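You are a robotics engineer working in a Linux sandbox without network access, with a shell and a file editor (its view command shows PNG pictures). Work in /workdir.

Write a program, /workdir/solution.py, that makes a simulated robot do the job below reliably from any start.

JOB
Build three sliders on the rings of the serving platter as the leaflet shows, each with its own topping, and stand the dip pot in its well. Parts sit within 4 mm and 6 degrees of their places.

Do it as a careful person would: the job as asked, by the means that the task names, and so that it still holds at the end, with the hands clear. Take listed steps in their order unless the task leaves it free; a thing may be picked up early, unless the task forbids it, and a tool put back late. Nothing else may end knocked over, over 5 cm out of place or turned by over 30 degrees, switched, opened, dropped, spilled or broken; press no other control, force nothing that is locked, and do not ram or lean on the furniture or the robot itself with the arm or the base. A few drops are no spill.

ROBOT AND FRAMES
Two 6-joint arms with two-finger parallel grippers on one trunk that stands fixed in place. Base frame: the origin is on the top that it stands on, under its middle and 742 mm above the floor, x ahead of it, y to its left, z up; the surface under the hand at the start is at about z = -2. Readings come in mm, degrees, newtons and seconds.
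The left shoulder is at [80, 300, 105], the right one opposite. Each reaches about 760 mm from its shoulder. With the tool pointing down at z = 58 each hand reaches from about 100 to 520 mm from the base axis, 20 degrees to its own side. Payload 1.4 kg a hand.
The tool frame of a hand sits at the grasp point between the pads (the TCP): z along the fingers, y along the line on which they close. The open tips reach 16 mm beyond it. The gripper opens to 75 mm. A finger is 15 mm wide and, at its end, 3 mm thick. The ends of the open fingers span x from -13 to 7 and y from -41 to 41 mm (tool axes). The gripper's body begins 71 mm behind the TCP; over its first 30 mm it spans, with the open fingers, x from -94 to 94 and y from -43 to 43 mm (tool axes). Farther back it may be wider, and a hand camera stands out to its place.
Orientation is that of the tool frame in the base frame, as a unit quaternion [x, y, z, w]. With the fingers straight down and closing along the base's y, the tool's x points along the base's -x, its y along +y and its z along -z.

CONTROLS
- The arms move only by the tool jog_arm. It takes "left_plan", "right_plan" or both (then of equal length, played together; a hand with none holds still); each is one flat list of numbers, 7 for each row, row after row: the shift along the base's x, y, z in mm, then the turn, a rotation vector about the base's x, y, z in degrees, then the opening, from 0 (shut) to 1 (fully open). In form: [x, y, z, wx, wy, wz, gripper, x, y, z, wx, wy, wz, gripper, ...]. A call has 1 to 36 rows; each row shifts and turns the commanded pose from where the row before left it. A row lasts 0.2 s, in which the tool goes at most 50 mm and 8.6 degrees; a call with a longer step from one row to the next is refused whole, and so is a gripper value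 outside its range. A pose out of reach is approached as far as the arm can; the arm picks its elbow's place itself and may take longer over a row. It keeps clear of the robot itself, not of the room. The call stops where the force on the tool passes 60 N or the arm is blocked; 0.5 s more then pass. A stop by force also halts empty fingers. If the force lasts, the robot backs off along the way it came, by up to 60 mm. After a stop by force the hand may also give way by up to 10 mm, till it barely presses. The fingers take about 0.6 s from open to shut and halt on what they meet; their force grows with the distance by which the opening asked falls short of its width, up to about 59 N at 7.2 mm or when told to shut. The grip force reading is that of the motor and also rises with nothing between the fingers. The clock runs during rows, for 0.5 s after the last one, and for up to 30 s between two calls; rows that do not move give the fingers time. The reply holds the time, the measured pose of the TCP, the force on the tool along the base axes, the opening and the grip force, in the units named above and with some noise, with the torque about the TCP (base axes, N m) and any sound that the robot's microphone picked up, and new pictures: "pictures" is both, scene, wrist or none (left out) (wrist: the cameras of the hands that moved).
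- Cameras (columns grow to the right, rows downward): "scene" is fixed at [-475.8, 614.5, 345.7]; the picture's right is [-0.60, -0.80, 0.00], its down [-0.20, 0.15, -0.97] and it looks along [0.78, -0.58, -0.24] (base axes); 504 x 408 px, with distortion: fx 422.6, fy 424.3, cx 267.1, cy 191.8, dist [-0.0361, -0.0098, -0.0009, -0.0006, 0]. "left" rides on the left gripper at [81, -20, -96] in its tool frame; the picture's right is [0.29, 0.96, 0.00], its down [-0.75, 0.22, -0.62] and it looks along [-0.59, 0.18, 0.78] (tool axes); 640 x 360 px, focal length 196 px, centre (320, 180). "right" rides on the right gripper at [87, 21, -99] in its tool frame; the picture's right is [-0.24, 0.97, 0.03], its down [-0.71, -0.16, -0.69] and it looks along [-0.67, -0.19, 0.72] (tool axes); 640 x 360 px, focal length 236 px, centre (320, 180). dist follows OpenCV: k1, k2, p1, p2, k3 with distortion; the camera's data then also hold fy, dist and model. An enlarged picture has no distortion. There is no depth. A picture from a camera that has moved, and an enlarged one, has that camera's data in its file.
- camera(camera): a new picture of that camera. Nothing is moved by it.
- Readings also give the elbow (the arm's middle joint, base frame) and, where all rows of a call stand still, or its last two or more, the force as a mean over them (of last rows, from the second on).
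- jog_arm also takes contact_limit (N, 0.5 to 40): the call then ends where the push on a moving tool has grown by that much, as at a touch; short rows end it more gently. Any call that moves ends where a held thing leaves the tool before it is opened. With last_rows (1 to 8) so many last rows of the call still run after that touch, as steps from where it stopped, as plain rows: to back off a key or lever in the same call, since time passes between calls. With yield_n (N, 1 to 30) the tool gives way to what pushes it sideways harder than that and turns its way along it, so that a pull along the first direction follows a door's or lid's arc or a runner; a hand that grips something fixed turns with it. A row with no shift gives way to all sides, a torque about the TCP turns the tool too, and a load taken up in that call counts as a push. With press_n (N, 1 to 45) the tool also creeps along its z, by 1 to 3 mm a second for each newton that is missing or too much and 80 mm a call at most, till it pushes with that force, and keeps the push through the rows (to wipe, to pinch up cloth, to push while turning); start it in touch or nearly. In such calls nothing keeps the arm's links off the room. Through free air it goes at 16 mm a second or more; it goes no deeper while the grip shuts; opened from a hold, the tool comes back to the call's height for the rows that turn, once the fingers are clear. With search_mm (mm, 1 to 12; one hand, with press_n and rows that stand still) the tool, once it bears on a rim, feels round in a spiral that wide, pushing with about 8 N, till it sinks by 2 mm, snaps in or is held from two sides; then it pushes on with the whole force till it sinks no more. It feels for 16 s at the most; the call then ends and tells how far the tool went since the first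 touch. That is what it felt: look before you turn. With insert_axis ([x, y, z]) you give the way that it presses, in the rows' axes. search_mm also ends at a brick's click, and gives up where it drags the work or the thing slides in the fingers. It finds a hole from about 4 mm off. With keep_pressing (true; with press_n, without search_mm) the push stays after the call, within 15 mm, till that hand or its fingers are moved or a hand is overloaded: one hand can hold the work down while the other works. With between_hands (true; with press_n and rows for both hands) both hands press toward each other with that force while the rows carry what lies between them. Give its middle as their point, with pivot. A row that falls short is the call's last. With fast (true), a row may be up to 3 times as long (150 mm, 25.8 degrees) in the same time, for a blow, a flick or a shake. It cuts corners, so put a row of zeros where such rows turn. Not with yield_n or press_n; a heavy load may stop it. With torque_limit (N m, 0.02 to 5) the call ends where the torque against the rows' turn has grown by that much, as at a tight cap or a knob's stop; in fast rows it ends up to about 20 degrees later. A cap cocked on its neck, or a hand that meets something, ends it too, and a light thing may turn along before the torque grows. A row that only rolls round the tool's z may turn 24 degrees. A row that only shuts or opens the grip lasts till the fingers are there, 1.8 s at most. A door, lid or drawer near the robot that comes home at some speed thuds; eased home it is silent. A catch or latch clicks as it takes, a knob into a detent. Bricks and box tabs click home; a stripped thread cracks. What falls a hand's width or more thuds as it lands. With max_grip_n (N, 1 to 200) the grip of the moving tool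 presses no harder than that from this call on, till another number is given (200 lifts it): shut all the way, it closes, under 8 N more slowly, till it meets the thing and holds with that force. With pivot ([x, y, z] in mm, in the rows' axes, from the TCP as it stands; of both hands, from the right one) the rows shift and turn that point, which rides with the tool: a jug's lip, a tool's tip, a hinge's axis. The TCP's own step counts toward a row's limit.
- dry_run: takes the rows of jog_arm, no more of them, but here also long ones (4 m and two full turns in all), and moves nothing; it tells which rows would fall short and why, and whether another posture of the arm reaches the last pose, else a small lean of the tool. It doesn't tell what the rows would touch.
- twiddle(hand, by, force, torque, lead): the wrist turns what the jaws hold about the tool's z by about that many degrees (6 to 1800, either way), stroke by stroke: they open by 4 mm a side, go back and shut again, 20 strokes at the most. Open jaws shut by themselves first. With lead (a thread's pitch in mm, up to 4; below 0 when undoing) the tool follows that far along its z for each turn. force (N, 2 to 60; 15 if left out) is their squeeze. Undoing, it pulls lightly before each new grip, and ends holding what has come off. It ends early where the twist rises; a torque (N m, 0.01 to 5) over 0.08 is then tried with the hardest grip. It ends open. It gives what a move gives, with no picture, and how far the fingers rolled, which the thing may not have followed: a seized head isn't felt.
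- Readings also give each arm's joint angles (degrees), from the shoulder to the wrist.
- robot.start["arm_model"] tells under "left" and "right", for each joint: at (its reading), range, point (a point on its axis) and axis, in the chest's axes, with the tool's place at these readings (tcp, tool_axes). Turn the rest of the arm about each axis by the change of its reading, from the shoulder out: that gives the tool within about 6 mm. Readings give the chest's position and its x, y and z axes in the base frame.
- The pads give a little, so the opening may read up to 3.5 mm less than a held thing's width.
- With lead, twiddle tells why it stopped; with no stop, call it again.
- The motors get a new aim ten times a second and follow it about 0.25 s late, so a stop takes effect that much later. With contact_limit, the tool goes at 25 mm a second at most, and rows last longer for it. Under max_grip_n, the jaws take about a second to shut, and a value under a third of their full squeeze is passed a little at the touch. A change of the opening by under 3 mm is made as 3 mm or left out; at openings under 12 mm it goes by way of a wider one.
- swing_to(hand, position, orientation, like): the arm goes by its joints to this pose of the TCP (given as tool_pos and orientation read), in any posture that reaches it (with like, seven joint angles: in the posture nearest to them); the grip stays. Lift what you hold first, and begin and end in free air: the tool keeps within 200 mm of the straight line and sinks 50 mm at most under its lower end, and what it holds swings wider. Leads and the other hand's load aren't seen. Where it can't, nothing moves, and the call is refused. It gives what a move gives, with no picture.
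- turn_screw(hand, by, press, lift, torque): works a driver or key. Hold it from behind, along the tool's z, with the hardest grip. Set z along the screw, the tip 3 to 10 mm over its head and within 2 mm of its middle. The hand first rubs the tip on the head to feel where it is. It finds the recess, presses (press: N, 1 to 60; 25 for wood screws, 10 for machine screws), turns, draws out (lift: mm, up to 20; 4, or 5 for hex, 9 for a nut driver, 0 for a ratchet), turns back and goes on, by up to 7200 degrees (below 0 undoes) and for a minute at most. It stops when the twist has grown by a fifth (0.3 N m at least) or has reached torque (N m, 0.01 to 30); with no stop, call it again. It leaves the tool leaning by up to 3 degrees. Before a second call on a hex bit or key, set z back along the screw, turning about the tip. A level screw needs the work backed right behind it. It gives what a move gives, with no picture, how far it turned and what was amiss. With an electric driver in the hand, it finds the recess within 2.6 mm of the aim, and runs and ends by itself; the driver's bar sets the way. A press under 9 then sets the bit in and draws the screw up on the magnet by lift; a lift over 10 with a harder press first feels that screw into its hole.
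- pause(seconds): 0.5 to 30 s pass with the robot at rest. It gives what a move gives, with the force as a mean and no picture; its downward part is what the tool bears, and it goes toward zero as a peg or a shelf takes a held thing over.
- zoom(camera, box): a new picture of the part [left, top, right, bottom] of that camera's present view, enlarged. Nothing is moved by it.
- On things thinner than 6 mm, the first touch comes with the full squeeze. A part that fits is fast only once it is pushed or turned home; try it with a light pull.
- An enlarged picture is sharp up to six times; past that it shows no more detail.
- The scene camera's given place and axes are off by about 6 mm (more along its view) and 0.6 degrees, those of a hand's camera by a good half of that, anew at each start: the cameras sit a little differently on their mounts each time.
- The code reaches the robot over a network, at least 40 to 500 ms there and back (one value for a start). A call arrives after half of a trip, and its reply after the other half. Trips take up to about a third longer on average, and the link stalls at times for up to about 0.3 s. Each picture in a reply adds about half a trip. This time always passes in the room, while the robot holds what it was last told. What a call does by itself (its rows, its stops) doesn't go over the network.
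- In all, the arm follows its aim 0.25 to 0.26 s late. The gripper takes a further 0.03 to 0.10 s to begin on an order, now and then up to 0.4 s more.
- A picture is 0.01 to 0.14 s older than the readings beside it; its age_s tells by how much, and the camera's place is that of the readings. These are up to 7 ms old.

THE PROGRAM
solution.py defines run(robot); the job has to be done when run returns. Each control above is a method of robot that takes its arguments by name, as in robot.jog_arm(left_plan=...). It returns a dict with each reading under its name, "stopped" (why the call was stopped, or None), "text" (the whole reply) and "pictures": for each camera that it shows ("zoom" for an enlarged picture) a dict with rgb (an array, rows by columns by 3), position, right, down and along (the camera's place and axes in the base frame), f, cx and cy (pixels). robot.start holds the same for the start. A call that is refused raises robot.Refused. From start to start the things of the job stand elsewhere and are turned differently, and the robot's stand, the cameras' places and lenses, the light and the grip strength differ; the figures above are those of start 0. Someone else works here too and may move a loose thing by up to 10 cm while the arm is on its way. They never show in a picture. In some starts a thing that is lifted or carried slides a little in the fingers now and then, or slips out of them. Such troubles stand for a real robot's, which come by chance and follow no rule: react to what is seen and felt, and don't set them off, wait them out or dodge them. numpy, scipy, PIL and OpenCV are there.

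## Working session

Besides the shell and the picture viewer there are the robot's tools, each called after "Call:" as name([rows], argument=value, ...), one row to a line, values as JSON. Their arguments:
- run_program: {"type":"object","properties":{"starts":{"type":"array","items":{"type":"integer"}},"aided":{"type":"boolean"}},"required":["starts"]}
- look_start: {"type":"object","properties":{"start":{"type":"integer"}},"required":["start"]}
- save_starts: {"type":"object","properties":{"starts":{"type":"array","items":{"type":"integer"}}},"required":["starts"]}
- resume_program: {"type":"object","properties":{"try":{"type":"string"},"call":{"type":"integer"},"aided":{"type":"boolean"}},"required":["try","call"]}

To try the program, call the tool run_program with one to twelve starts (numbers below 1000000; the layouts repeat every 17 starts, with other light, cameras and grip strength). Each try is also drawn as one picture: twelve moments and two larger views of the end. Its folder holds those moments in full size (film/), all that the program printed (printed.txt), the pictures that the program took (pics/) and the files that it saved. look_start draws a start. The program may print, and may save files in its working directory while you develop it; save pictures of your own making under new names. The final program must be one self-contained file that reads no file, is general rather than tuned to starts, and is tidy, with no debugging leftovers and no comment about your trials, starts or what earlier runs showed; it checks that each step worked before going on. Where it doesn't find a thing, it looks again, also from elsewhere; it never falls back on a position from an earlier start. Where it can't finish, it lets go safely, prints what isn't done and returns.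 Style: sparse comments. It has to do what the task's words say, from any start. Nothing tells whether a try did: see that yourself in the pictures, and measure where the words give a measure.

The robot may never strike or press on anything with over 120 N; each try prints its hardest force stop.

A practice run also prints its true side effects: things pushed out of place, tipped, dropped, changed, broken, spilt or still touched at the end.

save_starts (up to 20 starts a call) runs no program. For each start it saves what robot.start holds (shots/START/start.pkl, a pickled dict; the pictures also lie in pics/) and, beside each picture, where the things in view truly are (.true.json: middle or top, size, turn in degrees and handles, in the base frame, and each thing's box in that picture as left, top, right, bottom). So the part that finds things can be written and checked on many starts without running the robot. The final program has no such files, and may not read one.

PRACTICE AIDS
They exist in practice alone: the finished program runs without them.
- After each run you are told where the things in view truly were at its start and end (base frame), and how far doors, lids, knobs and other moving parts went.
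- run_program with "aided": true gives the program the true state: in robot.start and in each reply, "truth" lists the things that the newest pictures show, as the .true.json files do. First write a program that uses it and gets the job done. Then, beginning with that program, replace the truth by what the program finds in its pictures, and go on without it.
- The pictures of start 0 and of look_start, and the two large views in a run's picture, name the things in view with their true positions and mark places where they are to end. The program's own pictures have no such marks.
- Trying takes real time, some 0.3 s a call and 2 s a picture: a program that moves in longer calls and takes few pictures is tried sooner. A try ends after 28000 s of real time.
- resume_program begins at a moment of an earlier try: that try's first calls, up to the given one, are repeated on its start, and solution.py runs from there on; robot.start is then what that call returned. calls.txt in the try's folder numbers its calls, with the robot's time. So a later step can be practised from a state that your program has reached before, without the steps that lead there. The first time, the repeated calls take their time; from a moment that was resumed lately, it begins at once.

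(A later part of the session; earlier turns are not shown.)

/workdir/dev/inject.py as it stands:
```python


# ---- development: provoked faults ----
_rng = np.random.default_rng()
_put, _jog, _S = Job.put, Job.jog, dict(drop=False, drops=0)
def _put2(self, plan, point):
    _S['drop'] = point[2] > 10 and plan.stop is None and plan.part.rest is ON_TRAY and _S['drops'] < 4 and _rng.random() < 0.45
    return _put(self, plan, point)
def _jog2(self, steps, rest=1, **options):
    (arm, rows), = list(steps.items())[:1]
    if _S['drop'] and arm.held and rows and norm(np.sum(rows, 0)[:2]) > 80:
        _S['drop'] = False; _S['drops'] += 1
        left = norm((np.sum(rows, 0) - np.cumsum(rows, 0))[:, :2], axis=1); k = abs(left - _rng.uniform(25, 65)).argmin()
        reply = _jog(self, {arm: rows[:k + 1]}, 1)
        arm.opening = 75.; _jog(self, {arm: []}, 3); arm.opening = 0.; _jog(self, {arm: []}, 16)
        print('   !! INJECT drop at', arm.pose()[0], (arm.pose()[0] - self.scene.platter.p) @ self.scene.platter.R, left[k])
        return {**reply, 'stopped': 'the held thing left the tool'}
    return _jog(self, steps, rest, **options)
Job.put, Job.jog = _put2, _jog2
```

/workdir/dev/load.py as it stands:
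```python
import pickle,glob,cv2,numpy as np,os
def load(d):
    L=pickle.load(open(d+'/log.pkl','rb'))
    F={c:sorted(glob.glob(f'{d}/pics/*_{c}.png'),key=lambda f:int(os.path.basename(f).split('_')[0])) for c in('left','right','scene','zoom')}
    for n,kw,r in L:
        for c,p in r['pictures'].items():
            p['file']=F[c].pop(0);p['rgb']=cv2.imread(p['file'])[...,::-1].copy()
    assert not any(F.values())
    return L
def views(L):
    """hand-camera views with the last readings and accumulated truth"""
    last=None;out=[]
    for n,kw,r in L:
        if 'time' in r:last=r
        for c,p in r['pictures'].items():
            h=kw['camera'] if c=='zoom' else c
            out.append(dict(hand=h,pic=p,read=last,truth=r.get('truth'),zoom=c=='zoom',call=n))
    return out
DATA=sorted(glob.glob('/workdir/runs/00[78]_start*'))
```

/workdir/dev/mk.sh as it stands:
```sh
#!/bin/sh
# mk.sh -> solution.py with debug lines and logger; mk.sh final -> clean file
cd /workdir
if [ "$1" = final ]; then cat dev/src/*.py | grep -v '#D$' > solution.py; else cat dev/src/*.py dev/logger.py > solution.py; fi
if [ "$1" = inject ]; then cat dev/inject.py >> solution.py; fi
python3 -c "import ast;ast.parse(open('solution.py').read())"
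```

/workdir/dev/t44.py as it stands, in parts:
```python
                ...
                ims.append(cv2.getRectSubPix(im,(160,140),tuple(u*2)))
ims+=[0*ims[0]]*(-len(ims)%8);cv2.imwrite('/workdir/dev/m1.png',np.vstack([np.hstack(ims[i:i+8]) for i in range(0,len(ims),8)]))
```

```bash
cd /workdir; cat dev/mont.py; cat > dev/pm.py <<'E'
# pm.py RUN from to cols [pattern]
import sys,glob,os,cv2,numpy as np
d,a,b,cols=sys.argv[1],int(sys.argv[2]),int(sys.argv[3]),int(sys.argv[4]);pat=sys.argv[5] if len(sys.argv)>5 else ''
F=sorted(glob.glob(d+'/pics/*.png'),key=lambda f:int(os.path.basename(f).split('_')[0]))
F=[f for f in F if a<=int(os.path.basename(f).split('_')[0])<=b and (('zoom' not in f) if pat=='w' else pat in f)]
w=1600//cols;h=w*9//16;ims=[]
for f in F:
    im=cv2.resize(cv2.imread(f),(w,h),interpolation=cv2.INTER_AREA);cv2.putText(im,os.path.basename(f)[:-4],(3,14),0,.5,(0,255,255),1,cv2.LINE_AA);ims.append(im)
while len(ims)%cols:ims.append(0*ims[0])
cv2.imwrite('/workdir/dev/m1.png',np.vstack([np.hstack(ims[i:i+cols]) for i in range(0,len(ims),cols)]));print(len(F))
E
ls runs/033_start321/pics/*.png | xargs -n1 basename | sort -n | tr '\n' ' ' | sed 's/.png//g; s/_zoom/z/g'; python3 dev/pm.py runs/033_start321 60 480 6 w
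```

```text
import sys,cv2,numpy as np
def mont(ims,cols,scale=1,labels=None):
    h=max(i.shape[0] for i in ims);w=max(i.shape[1] for i in ims)
    rows=(len(ims)+cols-1)//cols
    o=np.zeros((rows*h,cols*w,3),np.uint8)
    for k,i in enumerate(ims):
        r,c=divmod(k,cols);o[r*h:r*h+i.shape[0],c*w:c*w+i.shape[1]]=i
        if labels: cv2.putText(o,str(labels[k]),(c*w+4,r*h+18),0,0.6,(0,255,255),2)
    if scale!=1:o=cv2.resize(o,None,fx=scale,fy=scale,interpolation=cv2.INTER_AREA if scale<1 else cv2.INTER_CUBIC)
    return o
if __name__=='__main__':
    out,cols,sc=sys.argv[1],int(sys.argv[2]),float(sys.argv[3])
    fs=sys.argv[4:]
    cv2.imwrite(out,mont([cv2.imread(f) for f in fs],cols,sc,[f[-32:-4] for f in fs]))
000_left 000_right 000_scene 002z 003z 006z 007z 009z 010z 013z 014z 015_left 015_right 017_left 017_right 018_left 018_right 020_left 020_right 025_left 026z 028z 030z 035z 038z 042_left 043z 045_left 046z 055_left 056z 060_left 061z 063z 066z 071z 073z 077_left 078z 080_left 081z 087_left 088z 092_left 093z 095z 097z 102z 104z 108_left 109z 112_left 113z 120_left 121z 125_right 126z 128z 130z 135z 137z 145_right 148_right 153_left 154z 156z 160z 165z 167z 171_left 172z 174_left 175z 182_left 183z 186_left 187z 189z 191z 196z 198z 201_left 202z 205_left 206z 211_left 212z 215_left 216z 219z 221z 225z 227z 231_left 232z 234_left 235z 238_left 239z 241_left 242z 244z 246_left 249_left 250z 252z 254z 258z 260z 262_left 263z 265_left 266z 272_left 273z 276_left 277z 279z 281z 286z 288z 291_left 292z 294_left 295z 304_left 305z 307_left 308z 310z 312z 316z 319z 321_left 322z 324_left 325z 332_left 333z 337_left 338z 340z 342z 347z 349z 357_left 360_left 361z 363z 365z 369z 372z 375_left 376z 378_left 379z 385_left 386z 389_right 390z 393z 395z 399z 401z 404_right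 405z 407_right 408z 414_right 415z 418_right 419z 421z 423z 428z 430z 434_right 435z 437_right 438z 448_right 449z 452_right 453z 455z 457z 462z 464z 467_right 468z 470_right 471z 480_right 481z 485_right 486z 488z 490z 494z 496z 499_right 500z 502_right 503z 508_right 509z 513_right 514z 516z 518z 522z 524z 527_right 528z 530_right 531z 540_right 541z 545_left 546z 548z 550z 554z 556z 560_left 561z 563_left 564z 571_left 572z 55
```

View /workdir/dev/m1.png

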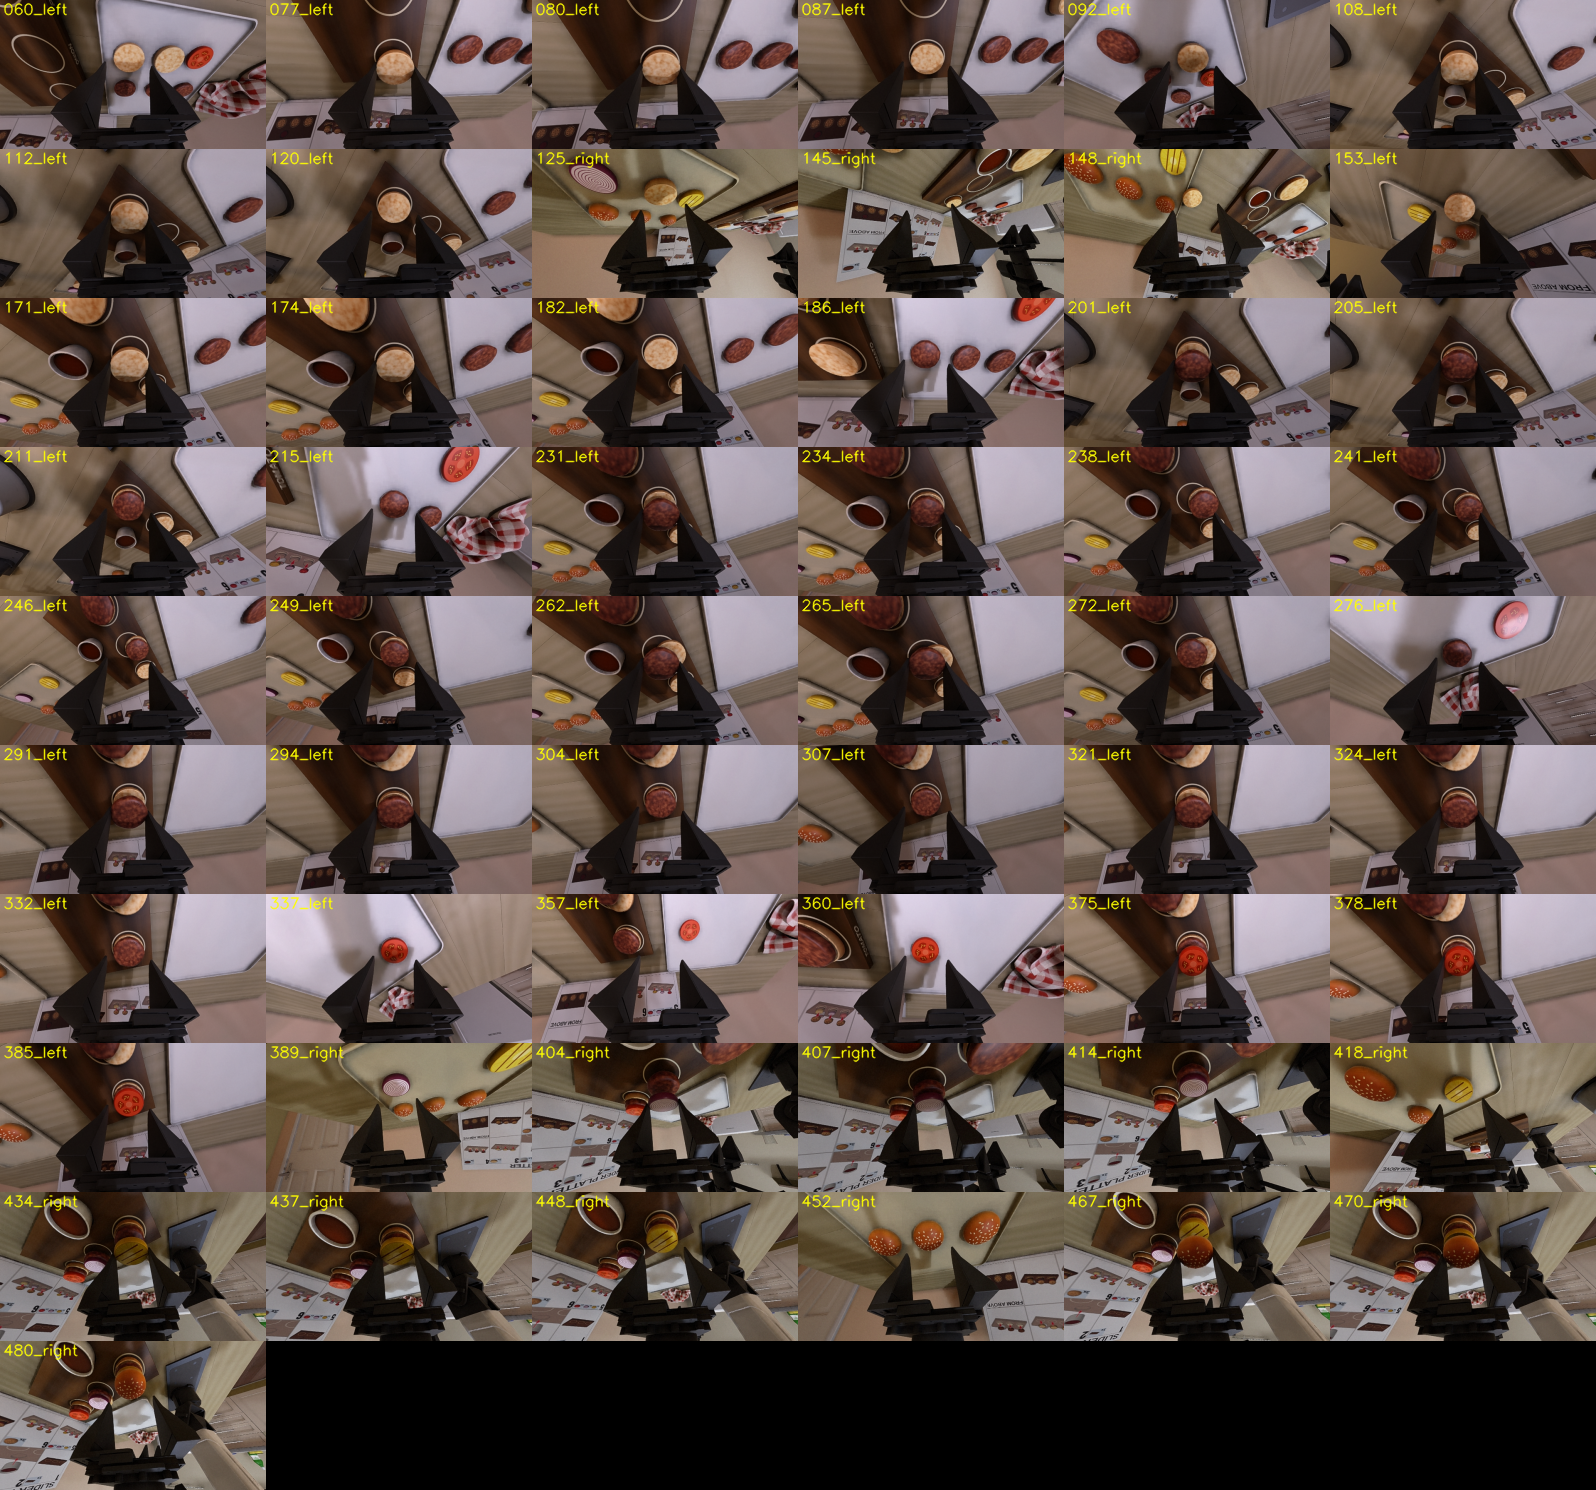

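```bash
cd /workdir; python3 dev/pm.py runs/033_start321 225 254 4; sed -n 205,240p runs/033_start321/calls.txt | tr '\n' ';'; cat dev/replay.py | head -30; for n in 231_left 234_left 238_left 241_left; do cat runs/033_start321/pics/$n.json | tr -d ' \n'; echo; done
```

```text
16
205 298.6 s camera;206 299.2 s zoom;207 300.7 s jog_arm;208 301.0 s camera;209 301.6 s zoom;210 303.2 s jog_arm;211 303.6 s zoom;212 305.2 s jog_arm;213 305.5 s camera;214 312.5 s jog_arm;215 312.8 s camera;216 313.4 s zoom;217 315.2 s jog_arm;218 315.5 s zoom;219 317.0 s jog_arm;220 317.3 s zoom;221 318.5 s jog_arm;222 321.0 s jog_arm;223 322.6 s jog_arm;224 322.9 s zoom;225 324.5 s jog_arm;226 324.9 s zoom;227 326.3 s jog_arm;228 326.6 s camera;229 327.2 s zoom;230 328.6 s jog_arm;231 328.9 s camera;232 329.5 s zoom;233 330.7 s jog_arm;234 331.7 s jog_arm;235 333.3 s jog_arm;236 335.1 s jog_arm;237 335.5 s camera;238 336.1 s zoom;239 340.9 s jog_arm;240 342.2 s jog_arm;import sys,os,pickle;sys.path.insert(0,'/workdir/dev')
from load import load
d=os.path.abspath(sys.argv[1]);L=load(d)
class R:
    class Refused(Exception):pass
    start=L[0][2];i=0
    def __getattr__(s,n):
        def f(**kw):
            s.i+=1;assert L[s.i][0]==n,(s.i,n,L[s.i][0]);return L[s.i][2]
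        return f
src=open('/workdir/solution.py').read();os.makedirs('/tmp/rp',exist_ok=True);os.chdir('/tmp/rp');exec(src);run(R())
{"position":[215.1,206.4,167.9],"right":[0.4072,0.9004,0.1531],"down":[0.7031,-0.416,0.5767],"along":[0.583,-0.1272,-0.8024],"f":195.8,"cx":320.0,"cy":180.0,"age_s":0.045}
{"position":[214.9,204.9,156.9],"right":[0.4084,0.8998,0.1531],"down":[0.7011,-0.4167,0.5786],"along":[0.5845,-0.129,-0.8011],"f":195.8,"cx":320.0,"cy":180.0,"age_s":0.041}
{"position":[215.2,204.7,184.2],"right":[0.4043,0.9028,0.1467],"down":[0.7013,-0.409,0.5838],"along":[0.587,-0.1331,-0.7985],"f":195.8,"cx":320.0,"cy":180.0,"age_s":0.041}
{"position":[206.6,209.8,184.8],"right":[0.4054,0.9024,0.1459],"down":[0.701,-0.4094,0.5839],"along":[0.5867,-0.1344,-0.7986],"f":195.8,"cx":320.0,"cy":180.0,"age_s":0.031}
```

View /workdir/dev/m1.png

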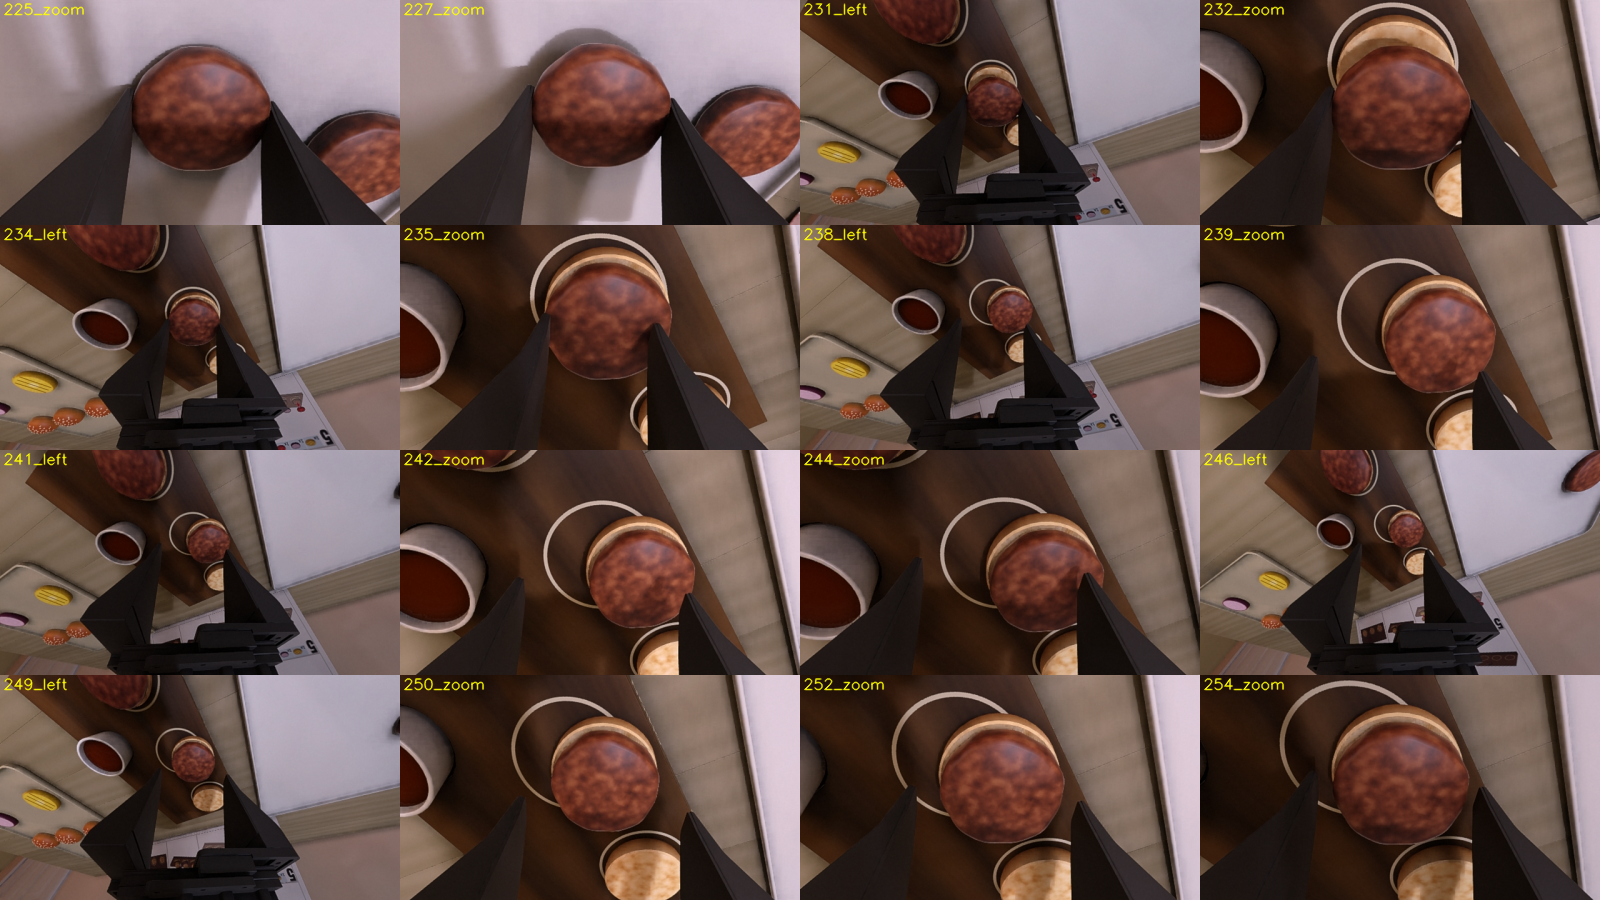

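```bash
cd /workdir; cp solution.py dev/final_v1.py; sh dev/mk.sh; cat dev/ev.py; grep -h "width" runs/03[01]*/out.txt | awk '{k=$2; v=$NF; n[k]++; s[k]+=v; if(!(k in mn)||v<mn[k])mn[k]=v; if(!(k in mx)||v>mx[k])mx[k]=v} END{for(k in n)print k,n[k],s[k]/n[k],mn[k],mx[k]}'
```

```text
import sys,pickle,numpy as np,re,glob
np.set_printoptions(precision=1,suppress=True,linewidth=200)
for d in sys.argv[1:]:
    o=open(d+'/out.txt').read();L=pickle.load(open(d+'/log.pkl','rb'))
    c=lambda w:o.count(w)
    print(d.split('/')[-1],'|',[l for l in o.split('\n') if l[:1] not in(' ','')][-1][:70],'| plans',c('PLAN'),'stock',c('stock'),'moved',c('moved'),'found',c('found '),'shift',c('shifted'),'!!',c('!!'),'notseen',c('not seen'),'t',[r['time'] for _,_,r in L if 'time' in r][-1])
    T=None
    for n,kw,r in L:
        if r['pictures'] and r.get('truth') and any(t['name'].startswith('serv') for t in r['truth']):T=r['truth']
    if not T:continue
    P=[t for t in T if t['name'].startswith('serv')][0];s=P['size'][0]/300;a=np.radians(P['yaw']);R=np.array([[np.cos(a),-np.sin(a)],[np.sin(a),np.cos(a)]])
    G=np.array([[-98,-32],[0,-32],[98,-32],[49,45]])*s;out=[[],[],[],[]]
    for t in sorted([t for t in T if 'centre' in t],key=lambda t:t['centre'][2]):
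        if t['name'].split()[-1] in('bun','patty','slice','pot'):
            e=np.linalg.norm((np.array(t['centre'][:2])-P['centre'][:2])@R-G,axis=1)
            if e.min()<30:out[e.argmin()].append(f"{t['name'][:3]} {e.min():.1f}"+(f"/{t['tilt']}°" if t['tilt'] else ''))
    print('     ',' | '.join(' '.join(x) for x in out))
tomato 20 -5.59 -12.5 -2.0
dip 15 -1.12 -2.1 -0.7
pineapple 16 0.03125 -0.7 0.5
onion 16 -0.35625 -1.0 0.1
bottom 49 -5.65102 -11.9 -2.4
top 61 -5.44098 -11.6 -1.2
patty 52 0.0769231 -0.7 0.7
```

Call:
run_program(starts=[320,314,321], aided=true)

```text
start 320: the program ran to its end; ended at 601 s after 399 calls; force stops 0; side effects: none; picture: runs/034_start320/film.png
truly, at the start (base frame, mm): serving platter middle [344.0, 14.0, 3.0], turned -171.0 degrees; bottom bun middle [297.0, 397.0, 5.0], turned 73.0 degrees; fried patty middle [406.0, 374.0, 4.0], turned -97.0 degrees; tomato slice middle [283.0, -370.0, 2.0], turned 17.0 degrees; sesame top bun middle [388.0, -308.0, 12.0], turned 75.0 degrees; bottom bun middle [300.0, 312.0, 5.0], turned 49.0 degrees; fried patty middle [397.0, 295.0, 4.0], turned -47.0 degrees; onion slice middle [263.0, -457.0, 2.0], turned -46.0 degrees; sesame top bun middle [385.0, -391.0, 12.0], turned -54.0 degrees; bottom bun middle [286.0, 236.0, 5.0], turned -118.0 degrees; fried patty middle [387.0, 215.0, 4.0], turned 3.0 degrees; pineapple slice middle [279.0, -298.0, 3.0], turned 4.0 degrees; sesame top bun middle [379.0, -469.0, 12.0], turned 109.0 degrees; dip pot middle [471.0, 210.0, 16.0], turned 148.0 degrees; white tray middle [382.0, 297.0, -1.0], turned -97.0 degrees; cream tray middle [356.0, -386.0, -1.0], turned -96.0 degrees
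truly, at the end (base frame, mm): serving platter middle [344.0, 14.0, 3.0], turned -171.0 degrees; bottom bun middle [336.0, 44.0, 20.0], turned -39.0 degrees; fried patty middle [441.0, 64.0, 36.0], turned 162.0 degrees; tomato slice middle [443.0, 64.0, 48.0], turned 93.0 degrees; sesame top bun middle [337.0, 48.0, 68.0], turned 179.0 degrees; bottom bun middle [441.0, 64.0, 20.0], turned 17.0 degrees; fried patty middle [238.0, 31.0, 36.0], turned -102.0 degrees; onion slice middle [338.0, 48.0, 49.0], turned 56.0 degrees; sesame top bun middle [238.0, 31.0, 69.0], turned 46.0 degrees; bottom bun middle [238.0, 31.0, 20.0], turned -159.0 degrees; fried patty middle [336.0, 45.0, 36.0], turned 27.0 degrees; pineapple slice middle [238.0, 31.0, 49.0], turned 108.0 degrees; sesame top bun middle [440.0, 64.0, 68.0], turned -150.0 degrees; dip pot middle [301.0, -40.0, 25.0], turned 99.0 degrees; cream tray middle [356.0, -386.0, -1.0], turned -96.0 degrees; white tray middle [382.0, 297.0, -1.0], turned -97.0 degrees
The platter is complete.

start 314: the program ran to its end; ended at 693 s after 497 calls; force stops 0; side effects: none; picture: runs/034_start314/film.png
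truly, at the start (base frame, mm): serving platter middle [332.0, 128.0, 7.0], turned 16.0 degrees; bottom bun middle [326.0, 503.0, 9.0], turned 175.0 degrees; fried patty middle [419.0, 497.0, 8.0], turned -95.0 degrees; tomato slice middle [288.0, 345.0, 6.0], turned -7.0 degrees; sesame top bun middle [362.0, -221.0, 15.0], turned 97.0 degrees; bottom bun middle [324.0, 415.0, 9.0], turned 157.0 degrees; fried patty middle [411.0, 413.0, 8.0], turned -45.0 degrees; onion slice middle [238.0, -287.0, 6.0], turned -45.0 degrees; sesame top bun middle [494.0, 366.0, 15.0], turned 114.0 degrees; fried patty middle [403.0, 330.0, 8.0], turned 5.0 degrees; pineapple slice middle [254.0, -121.0, 7.0], turned 5.0 degrees; sesame top bun middle [352.0, -307.0, 15.0], turned 75.0 degrees; dip pot middle [359.0, -150.0, 20.0], turned -59.0 degrees; white tray middle [396.0, 415.0, 3.0], turned -96.0 degrees; cream tray middle [335.0, -212.0, 3.0], turned -95.0 degrees; slider platter leaflet middle [625.0, 76.0, 130.0], turned -96.0 degrees
truly, at the end (base frame, mm): serving platter middle [332.0, 128.0, 7.0], turned 16.0 degrees; bottom bun middle [341.0, 97.0, 24.0], turned 98.0 degrees; fried patty middle [436.0, 125.0, 39.0], turned -121.0 degrees; sesame top bun middle [247.0, 71.0, 70.0], turned 116.0 degrees; bottom bun middle [436.0, 125.0, 24.0], turned 115.0 degrees; fried patty middle [341.0, 97.0, 39.0], turned -81.0 degrees; sesame top bun middle [341.0, 97.0, 70.0], turned 77.0 degrees; bottom bun middle [244.0, 72.0, 24.0], turned 99.0 degrees; fried patty middle [246.0, 73.0, 39.0], turned -45.0 degrees; pineapple slice middle [436.0, 125.0, 52.0], turned 45.0 degrees; sesame top bun middle [437.0, 123.0, 71.0], turned 26.0 degrees; dip pot middle [368.0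, 184.0, 28.0], turned -21.0 degrees; white tray middle [396.0, 415.0, 3.0], turned -96.0 degrees; cream tray middle [335.0, -213.0, 3.0], turned -95.0 degrees; napkin middle [413.0, 675.0, 23.0], its own corners [[455.0, 717.0, -2.0], [292.0, 704.0, 6.0], [438.0, 603.0, 33.0], [530.0, 619.0, 0.0]], 21% lying open
The platter is complete.

start 321: the program ran to its end; ended at 578 s after 418 calls; force stops 0; side effects: none; picture: runs/034_start321/film.png
truly, at the start (base frame, mm): serving platter middle [285.0, 145.0, 4.0], turned -168.0 degrees; bottom bun middle [240.0, 404.0, 7.0], turned 93.0 degrees; fried patty middle [323.0, 500.0, 6.0], turned -83.0 degrees; tomato slice middle [224.0, 471.0, 4.0], turned -102.0 degrees; sesame top bun middle [418.0, -119.0, 13.0], turned -75.0 degrees; bottom bun middle [304.0, -212.0, 7.0], turned 43.0 degrees; fried patty middle [333.0, 417.0, 6.0], turned -33.0 degrees; onion slice middle [318.0, -304.0, 4.0], turned -33.0 degrees; sesame top bun middle [420.0, -215.0, 13.0], turned -168.0 degrees; bottom bun middle [253.0, 324.0, 7.0], turned 45.0 degrees; fried patty middle [344.0, 334.0, 6.0], turned 17.0 degrees; pineapple slice middle [297.0, -138.0, 4.0], turned 17.0 degrees; sesame top bun middle [422.0, -302.0, 13.0], turned 153.0 degrees; dip pot middle [450.0, 372.0, 17.0], turned 162.0 degrees; cream tray middle [397.0, -210.0, 1.0], turned -83.0 degrees; white tray middle [318.0, 415.0, 1.0], turned -83.0 degrees
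truly, at the end (base frame, mm): serving platter middle [285.0, 145.0, 4.0], turned -168.0 degrees; bottom bun middle [182.0, 158.0, 21.0], turned -15.0 degrees; fried patty middle [375.0, 195.0, 36.0], turned -158.0 degrees; tomato slice middle [374.0, 194.0, 48.0], turned -165.0 degrees; sesame top bun middle [278.0, 176.0, 67.0], turned -86.0 degrees; bottom bun middle [279.0, 176.0, 21.0], turned 69.0 degrees; sesame top bun middle [181.0, 156.0, 68.0], turned -92.0 degrees; bottom bun middle [376.0, 194.0, 21.0], turned 42.0 degrees; fried patty middle [181.0, 157.0, 36.0], turned -41.0 degrees; sesame top bun middle [375.0, 195.0, 67.0], turned -89.0 degrees; white tray middle [318.0, 415.0, 1.0], turned -83.0 degrees; napkin middle [292.0, 671.0, 20.0], its own corners [[324.0, 721.0, -5.0], [167.0, 674.0, 3.0], [331.0, 606.0, 31.0], [418.0, 641.0, -3.0]], 21% lying open; cream tray middle [397.0, -210.0, 1.0], turned -83.0 degrees
The platter is complete.
```

```bash
cd /workdir; export OMP_NUM_THREADS=1 OPENBLAS_NUM_THREADS=1; python3 dev/ev.py runs/034*; cat dev/pl3.py; python3 dev/pl3.py runs/034_start320 runs/034_start314; grep "PLAN\|placed" runs/034_start320/out.txt | cut -c1-150
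```

```text
034_start314 | The platter is complete. | plans 18 stock 1 moved 1 found 2 shift 12 !! 1 notseen 0 t 692.9
      bot 2.9 fri 3.4 tom 1.4 ses 1.8 | bot 0.1 fri 0.1 oni 2.2 ses 0.1 | bot 0.8 fri 0.8 pin 0.8 ses 1.5 | dip 1.6
034_start320 | The platter is complete. | plans 14 stock 1 moved 0 found 0 shift 0 !! 0 notseen 0 t 601.2
      bot 1.6 fri 1.6 tom 3.4 ses 1.1 | bot 4.1 fri 3.4 oni 1.3 ses 2.1 | bot 0.2 fri 0.2 pin 0.2 ses 0.2 | dip 0.4
034_start321 | The platter is complete. | plans 14 stock 1 moved 0 found 0 shift 0 !! 0 notseen 0 t 577.4
      bot 3.3 fri 2.2 tom 3.4 ses 2.2 | bot 0.9 fri 1.3 oni 1.3 ses 0.7 | bot 2.0 fri 1.1 pin 1.1 ses 0.5 | dip 1.1
# stack heights and post-check error after fitting the truth's rounding
import sys,pickle,numpy as np,collections
from pl import plat,NM
from numpy.linalg import norm
from scipy.optimize import lsq_linear
np.set_printoptions(precision=2,suppress=True,linewidth=200)
Z=collections.defaultdict(list);D=collections.defaultdict(list);TR=collections.defaultdict(list);SZ=collections.defaultdict(list)
for d in sys.argv[1:]:
    L=pickle.load(open(d+'/log.pkl','rb'));SN=pickle.load(open(d+'/snap.pkl','rb'));T0=L[0][2]['truth'];G,s=plat(T0);P=[t for t in T0 if t['name'].startswith('serv')][0];rows=[]
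    for t in T0:
        if t['name'] in NM.values():TR[t['name']].append((t['centre'][2]-P['centre'][2]+9*s-3.8)/s);SZ[t['name']].append(np.array(t['size'])/s)
    for i,sn in enumerate(SN[:-2]):
        a=SN[i+2]
        if sn['held'] and not SN[i+1]['held'] and L[a['call']][0]=='zoom':
            kind=sn['held'][0];k=np.argmin(norm(G-sn['hand_p'][:2],axis=1));g=G[k];y=sn['hand_R'][:2,1];y=y/norm(y);A=np.array([[-y[1],y[0]],y])
            t=min([t for t in L[a['call']][2]['truth'] if t['name']==NM[kind]],key=lambda t:norm(t['centre'][:2]-g),default=None)
            if not t or norm(t['centre'][:2]-g)>25 or a['parts'][-1][0]!=kind:continue
            spot=a['platter'][0]+a['common'][2]*a['platter'][1]@[*[[-98,-32],[0,-32],[98,-32],[49,45]][k],0]
            e,m=(t['centre'][:2]-g),(a['parts'][-1][1]-spot)[:2]
            if norm(m)>25:continue
            Z[kind+(str(k==2) if kind=='top bun' else '')].append((t['centre'][2]-P['centre'][2])/s-9);r=g-P['centre'][:2]
            rows.append((kind,A,e,m,np.array([[1,0,-r[1]*np.pi/180,r[0]/300],[0,1,r[0]*np.pi/180,r[1]/300]])))
    J=np.vstack([r[4] for r in rows]);b=np.concatenate([r[3]-r[2] for r in rows])
    x=lsq_linear(np.vstack([J/.6,np.eye(4)/.5]),np.r_[b/.6,0,0,0,0],(-.5,.5)).x
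    R=np.array([r[1]@(r[3]-r[2]-r[4]@x) for r in rows])
    print(d[5:],'size %.3f'%(SN[-1]['common'][2]/s),x,'mean',R.mean(0),'sd',R.std(0),'max',abs(R).max(0))
    for r,v in zip(rows,R):D[r[0]].append(np.r_[v,r[1]@(r[2]+r[4]@x)])
for k,v in Z.items():print(k,'centre z %.2f +- %.2f'%(np.mean(v),np.std(v)))
for k,v in TR.items():print(k,'on tray centre z %.2f +- %.2f'%(np.mean(v),np.std(v)),np.mean(SZ[k],0))
for k,v in D.items():print('%-10s diff/true mean'%k,np.mean(v,0),'sd',np.std(v,0),'mad sd',1.48*np.median(abs(v-np.median(v,0)),0))
034_start320 size 1.004 [-0.5   0.19  0.1  -0.5 ] mean [0.39 0.43] sd [0.83 0.43] max [2.45 0.94]
034_start314 size 1.009 [-0.43 -0.41  0.13 -0.16] mean [ 0.18 -0.19] sd [0.74 0.43] max [1.68 1.29]
dip pot centre z 11.94 +- 0.15
bottom bun centre z 7.56 +- 0.27
patty centre z 22.66 +- 0.03
tomato centre z 34.42 +- 0.20
onion centre z 34.83 +- 0.26
pineapple centre z 35.32 +- 0.23
top bunFalse centre z 53.34 +- 0.04
top bunTrue centre z 54.31 +- 0.05
bottom bun on tray centre z 7.25 +- 0.03 [57.87 57.87 16.11]
fried patty on tray centre z 6.27 +- 0.04 [56.01 54.54 14.12]
tomato slice on tray centre z 4.32 +- 0.08 [52.12 50.65  9.74]
sesame top bun on tray centre z 13.57 +- 0.41 [57.96 57.96 27.76]
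onion slice on tray centre z 4.32 +- 0.08 [50.17 48.7   9.74]
pineapple slice on tray centre z 5.30 +- 0.06 [55.04 53.57 10.72]
dip pot on tray centre z 17.96 +- 0.15 [52.12 50.65 36.03]
dip pot    diff/true mean [-0.91  0.01 -0.19 -0.64] sd [0.4  0.34 0.77 0.81] mad sd [0.59 0.51 1.15 1.19]
bottom bun diff/true mean [0.   0.1  0.12 0.26] sd [0.39 0.77 0.44 1.1 ] mad sd [0.43 0.8  0.22 0.62]
patty      diff/true mean [-0.03  0.05  0.82  0.08] sd [0.55 0.41 0.88 0.79] mad sd [0.58 0.65 0.55 0.54]
tomato     diff/true mean [0.68 0.23 1.24 0.65] sd [0.41 0.31 0.7  0.76] mad sd [0.51 0.36 0.32 0.92]
onion      diff/true mean [ 0.46 -0.17  0.31  2.02] sd [0.39 0.64 0.38 0.26] mad sd [0.58 0.94 0.56 0.39]
pineapple  diff/true mean [-0.03 -0.13  0.4   0.22] sd [0.05 0.06 0.34 0.09] mad sd [0.08 0.09 0.5  0.14]
top bun    diff/true mean [ 1.11  0.31 -0.35  0.42] sd [0.86 0.43 0.64 1.18] mad sd [1.03 0.6  0.8  1.24]
PLAN dip pot [49. 45. -6.] left [468.3 200.6   1.4] tilt 10 turn 0 cost 0.5 None
   placed dip pot (array([-0.2,  0.7,  0. ]), array([-0.1,  0.2]))
PLAN bottom bun [-98. -32.   0.] left [299.5 305.8   0.5] tilt 10 turn 20 cost 0.9 None
   placed bottom bun (array([ 0.3, -0. ,  0. ]), array([0.2, 0. ]))
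PLAN bottom bun [ 98. -32.   0.] left [286.3 230.3  -0.2] tilt 0 turn 0 cost 0.0 None
   placed bottom bun (array([-0.5, -0.6,  0. ]), array([ 0. , -0.1]))
PLAN bottom bun [  0. -32.   0.] left [299.2 391.7   0.5] tilt 0 turn 50 cost 1.2 None
   placed bottom bun (array([-0.1, -1.1,  0. ]), array([ 0.1, -0.1]))
PLAN patty [ 97.8 -32.2  16. ] left [398.7 288.6   0.8] tilt 10 turn 0 cost 0.5 None
   placed patty (array([-0.3, -0.6,  0. ]), array([0., 0.]))
PLAN patty [ -0.  -32.6  16. ] left [386.8 208.6   1.2] tilt 10 turn -50 cost 1.7 None
   placed patty (array([ 1.2, -2.2,  0. ]), array([-0.1,  0.1]))
PLAN patty [-97.7 -32.   16. ] left [407.3 367.4   1.2] tilt 10 turn 60 cost 2.3 None
   placed patty (array([0.3, 0.9, 0. ]), array([ 0. , -0.1]))
PLAN tomato [-97.8 -31.6  30. ] right [ 273.3 -377.5    1. ] tilt 20 turn -10 cost 2.1 None
   placed tomato (array([1.9, 0.7, 0. ]), array([-0. , -0.1]))
PLAN onion [  0.6 -33.   30. ] right [ 254.2 -464.4    0.8] tilt 10 turn -10 cost 0.6 None
   placed onion (array([ 2.1, -1.1,  0.1]), array([ 0. , -0.1]))
PLAN pineapple [ 97.8 -32.2  30. ] right [ 271.7 -303.7    1.7] tilt 0 turn -40 cost 0.8 None
   placed pineapple (array([-0.1,  0. ,  0.1]), array([-0.1, -0. ]))
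PLAN top bun [-97.1 -31.5  40. ] right [ 369.8 -476.2    1.7] tilt 28 turn -30 cost 4.4 None
   placed top bun (array([ 2.8, -0.6,  0.1]), array([ 0.1, -0. ]))
PLAN top bun [-97.1 -31.5  40. ] left [434.5  56.   58.4] tilt 20 turn 0 cost 2.0 None
   placed top bun (array([ 1.4, -1.8,  0. ]), array([-0.1,  0.1]))
PLAN top bun [ 97.9 -32.   41. ] right [ 377.9 -399.7    1.1] tilt 10 turn -20 cost 0.9 None
   placed top bun (array([ 1.1, -0.4,  0.1]), array([-0.1, -0.1]))
PLAN top bun [  0.8 -32.6  40. ] right [ 381.4 -315.3    1.5] tilt 10 turn -50 cost 1.8 None
   placed top bun (array([ 2.3, -1.1,  0.1]), array([-0.1, -0.1]))
```

```bash
cd /workdir; export OMP_NUM_THREADS=1 OPENBLAS_NUM_THREADS=1; cat dev/mv.py dev/tr.py; python3 dev/mv.py runs/034* runs/031* runs/030* | cut -c1-200
```

```text
# motion of things that are not being handled
import sys,pickle,numpy as np
from numpy.linalg import norm
from pl import NM
for d in sys.argv[1:]:
    L=pickle.load(open(d+'/log.pkl','rb'));SN=pickle.load(open(d+'/snap.pkl','rb'));known=[];out=[]
    for i,sn in enumerate(SN):
        T=[t for t in L[sn['call']][2].get('truth') or [] if 'centre' in t and 'yaw' in t]
        busy={NM[s['held'][0]] for s in SN[max(0,i-2):i+1] if s['held']}
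        for t in T:
            c=np.array(t['centre']);k=min([k for k in known if k['name']==t['name']],key=lambda k:norm(k['centre']-c),default=None)
            if t['name'] in busy and norm((c-sn['hand_p'])[:2])<40:
                known=[q for q in known if not(q['name']==t['name'] and norm((q['centre']-c)[:2])<25)]
                if sn['held']:continue
                k=None
            if k is None or norm(k['centre']-c)>25:known.append(dict(t));continue
            if norm(k['centre']-c)>1.5 or abs(t['tilt']-k['tilt'])>1:out.append('%d %s %s t%d'%(sn['n'],t['name'],(c-k['centre']).astype(int),t['tilt']));k.update(t)
    print(d[5:],'; '.join(out))
# tr.py RUN x y [radius]: truth over time of things near x,y
import sys,pickle,numpy as np
d=sys.argv[1];L=pickle.load(open(d+'/log.pkl','rb'));SN={s['call']:s['n'] for s in pickle.load(open(d+'/snap.pkl','rb'))};c=np.array(sys.argv[2:4],float);last=None
for i,(n,kw,r) in enumerate(L):
    if r['pictures'] and r.get('truth'):
        b=[(t['name'][:3],[int(v) for v in t['centre']],t['tilt']) for t in r['truth'] if 'centre' in t and np.linalg.norm(t['centre'][:2]-c)<float((sys.argv+[30])[4])]
        if b and b!=last:print('call',i,'look',SN.get(i),*b);last=b
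034_start314 
034_start320 117 bottom bun [-3 -3  0] t0; 117 fried patty [-2 -3  0] t0; 139 tomato slice [2 2 0] t0; 139 bottom bun [1 2 0] t0; 141 fried patty [1 2 0] t0
034_start321 
031_start221 
031_start222 
031_start223 
031_start224 
031_start225 
031_start226 
031_start247 
030_start207 
030_start216 
030_start217 
030_start218 
030_start219 
030_start220 
030_start230 120 bottom bun [-2  1 -1] t0; 186 bottom bun [-1 -1  1] t0
030_start231 
```

```bash
cd /workdir; awk '/PLAN onion/,/PLAN pineapple/' runs/034_start320/out.txt | cut -c1-170; awk '/PLAN top bun/{n++} n>=1&&n<=2' runs/034_start320/out.txt | cut -c1-170;  python3 dev/tr.py runs/034_start320 338 46
```

```text
PLAN onion [  0.6 -33.   30. ] right [ 254.2 -464.4    0.8] tilt 10 turn -10 cost 0.6 None
      travel [ 251.8 -461.6   87.7] [2.7 0.3 2.9] 63.2
      travel [ 251.8 -461.6   55.8] [-3.7  2.6  1.7] 63.2
   look 107 ['top', 'oni'] absent [] [ 0.2  0.  -0. ] 1.0483
   inspect 108 onion True [-0.1  0.4  0.1] [ 0.2 -0.  -0.1]
   inspect 109 onion True [-0.1  0.2  0.2] [ 0.2 -0.2 -0. ]
      settle [ 0.4 -2.   5.8]
   inspect 110 onion True [0.1 0.3 0.2] [-0.1 -0.5 -0. ]
      settle [0.3 0.2 4.6]
      settle [ 0.1 -0.4  1.4]
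   width onion -0.7
   held [-0.   0.5 18.4] raw [-1.6  0.1  2. ] along -0.9 [-0.1  0.   0. ] 51.3
   held [-1.   0.5 18.6] raw [ 0.1 -0.  -0.1] along 0.0 [-0.1  0.   0. ] 51.3
      travel [ 253.8 -461.4   81. ] [-0.2  1.   1.3] 51.3
      travel [332.6  38.7  83.9] [-0.9 -0.4 -0.5] 51.3
   look 113 ['pla'] absent [] [ 0.5 -0.2  0.3] 1.0485
   held [-0.9  0.5 18.6] raw [-0.   0.  -0.5] along -0.4 [-0.1  0.1  0. ] 51.3
   look 115 ['pla'] absent [] [0.2 0.1 0.2] 1.0485
   held [-1.   0.5 18.6] raw [ 0.2  0.1 -0.2] along -0.0 [-0.1  0.1  0. ] 51.3
      settle [-2.1 -1.8  8.9]
      settle [-0.1 -0.9  5. ]
      settle [2.9 3.9 2.3]
      settle [0.3 2.2 0.8]
      settle [-0.4 -0.5  1.1]
   look 117 ['pla'] absent [] [-0.3  0.3  0.5] 1.0482
   inspect 118 onion True [-1.5 -0.1 -0. ] [-0.3  0.4  0.4]
   placed onion (array([ 2.1, -1.1,  0.1]), array([ 0. , -0.1]))
PLAN pineapple [ 97.8 -32.2  30. ] right [ 271.7 -303.7    1.7] tilt 0 turn -40 cost 0.8 None
PLAN top bun [-97.1 -31.5  40. ] right [ 369.8 -476.2    1.7] tilt 28 turn -30 cost 4.4 None
      travel [ 366.4 -470.5   89.1] [-0.8  1.8  1.9] 72.9
      travel [ 366.4 -470.5   63.1] [-0.5  0.3  1.8] 72.9
   look 131 ['top'] absent [] [0.2 0.3 0.3] 1.0482
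   inspect 132 top bun True [-0.1  0.3 -0.1] [0.3 0.1 0.1]
   inspect 133 top bun True [-0.1 -0.1 -0. ] [0.2 0.2 0.2]
      settle [0.4 0.1 5. ]
   inspect 134 top bun True [ 0.  -0.3 -0.2] [0.1 0.5 0.3]
      settle [1.  0.2 6.1]
      settle [-0.6 -0.8  2. ]
   width top bun -6.6
   held [ 2.1  0.5 19. ] raw [ 0.1 -0.   1.6] along -0.0 [ 0.  0. -0.] 54.2
   held [ 2.1  0.5 19. ] raw [-0.   0.2 -0.1] along -0.0 [ 0.  0. -0.] 54.2
      travel [ 367.  -473.1  101.8] [ 0.6 -0.5  0.5] 54.2
      travel [431.8  50.2 104.7] [1.4 0.9 3.5] 48.6
   look 137 ['pla'] absent [] [ 0.2 -0.1 -0.1] 1.0484
   held [ 2.1  0.5 19. ] raw [-0.2 -0.1  2.8] along 1.8 [-0.  -0.1  0. ] 48.6
   look 139 ['pla'] absent [] [-0.2 -0.  -0.1] 1.0483
   held [ 1.7  0.5 19.2] raw [ 2.4 -0.8 -2.7] along 0.0 [-0.  -0.1  0. ] 48.6
      settle [-4.5 -4.1  3. ]
      settle [0.4 0.2 5.4]
      settle [-0.5  0.4  3.4]
      settle [0.1 0.1 2.9]
      settle [1.3 0.3 1.7]
      settle [1.5 0.2 1. ]
      settle [0.7 1.4 2.1]
      settle [0.8 1.  1.3]
   look 141 ['pla'] absent [] [-0.4  0.1  0.2] 1.0484
   inspect 142 top bun True [-2.   0.8  0.2] [-0.4  0.2  0.1]
   placed top bun (array([ 2.8, -0.6,  0.1]), array([ 0.1, -0. ]))
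PLAN top bun [-97.1 -31.5  40. ] left [434.5  56.   58.4] tilt 20 turn 0 cost 2.0 None
      travel [ 207.4 -403.2  145. ] [-1.2 -2.8 -2.1] 72.8
      travel [430.   58.9 120.2] [-2.3  1.3  1.9] 73.1
   look 143 ['pla'] absent [] [ 0.3 -0.  -0.1] 1.0483
   inspect 144 top bun True [ 1.1  1.5 -0.1] [ 0.2 -0.2  0. ]
   placed top bun (array([ 1.4, -1.8,  0. ]), array([-0.1,  0.1]))
call 126 look 53 ('bot', [337, 46, 40], 0)
call 129 look 55 ('bot', [336, 47, 28], 1)
call 138 look 57 ('bot', [339, 47, 20], 0)
call 183 look 77 ('bot', [339, 47, 20], 0) ('fri', [338, 45, 57], 1)
call 186 look 79 ('bot', [339, 47, 20], 0) ('fri', [338, 48, 45], 0)
call 192 look 81 ('bot', [339, 47, 20], 0) ('fri', [338, 48, 36], 0)
call 267 look 113 ('bot', [339, 47, 20], 0) ('oni', [339, 47, 66], 1) ('fri', [338, 48, 36], 0)
call 270 look 115 ('bot', [339, 47, 20], 0) ('oni', [337, 46, 57], 1) ('fri', [338, 48, 36], 0)
call 278 look 117 ('bot', [336, 44, 20], 0) ('oni', [338, 48, 49], 0) ('fri', [336, 45, 36], 0)
call 387 look 163 ('bot', [336, 44, 20], 0) ('ses', [338, 45, 100], 1) ('oni', [338, 48, 49], 0) ('fri', [336, 45, 36], 0)
call 390 look 165 ('bot', [336, 44, 20], 0) ('ses', [337, 45, 73], 1) ('oni', [338, 48, 49], 0) ('fri', [336, 45, 36], 0)
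call 397 look 167 ('bot', [336, 44, 20], 0) ('ses', [337, 48, 68], 0) ('oni', [338, 48, 49], 0) ('fri', [336, 45, 36], 0)
```

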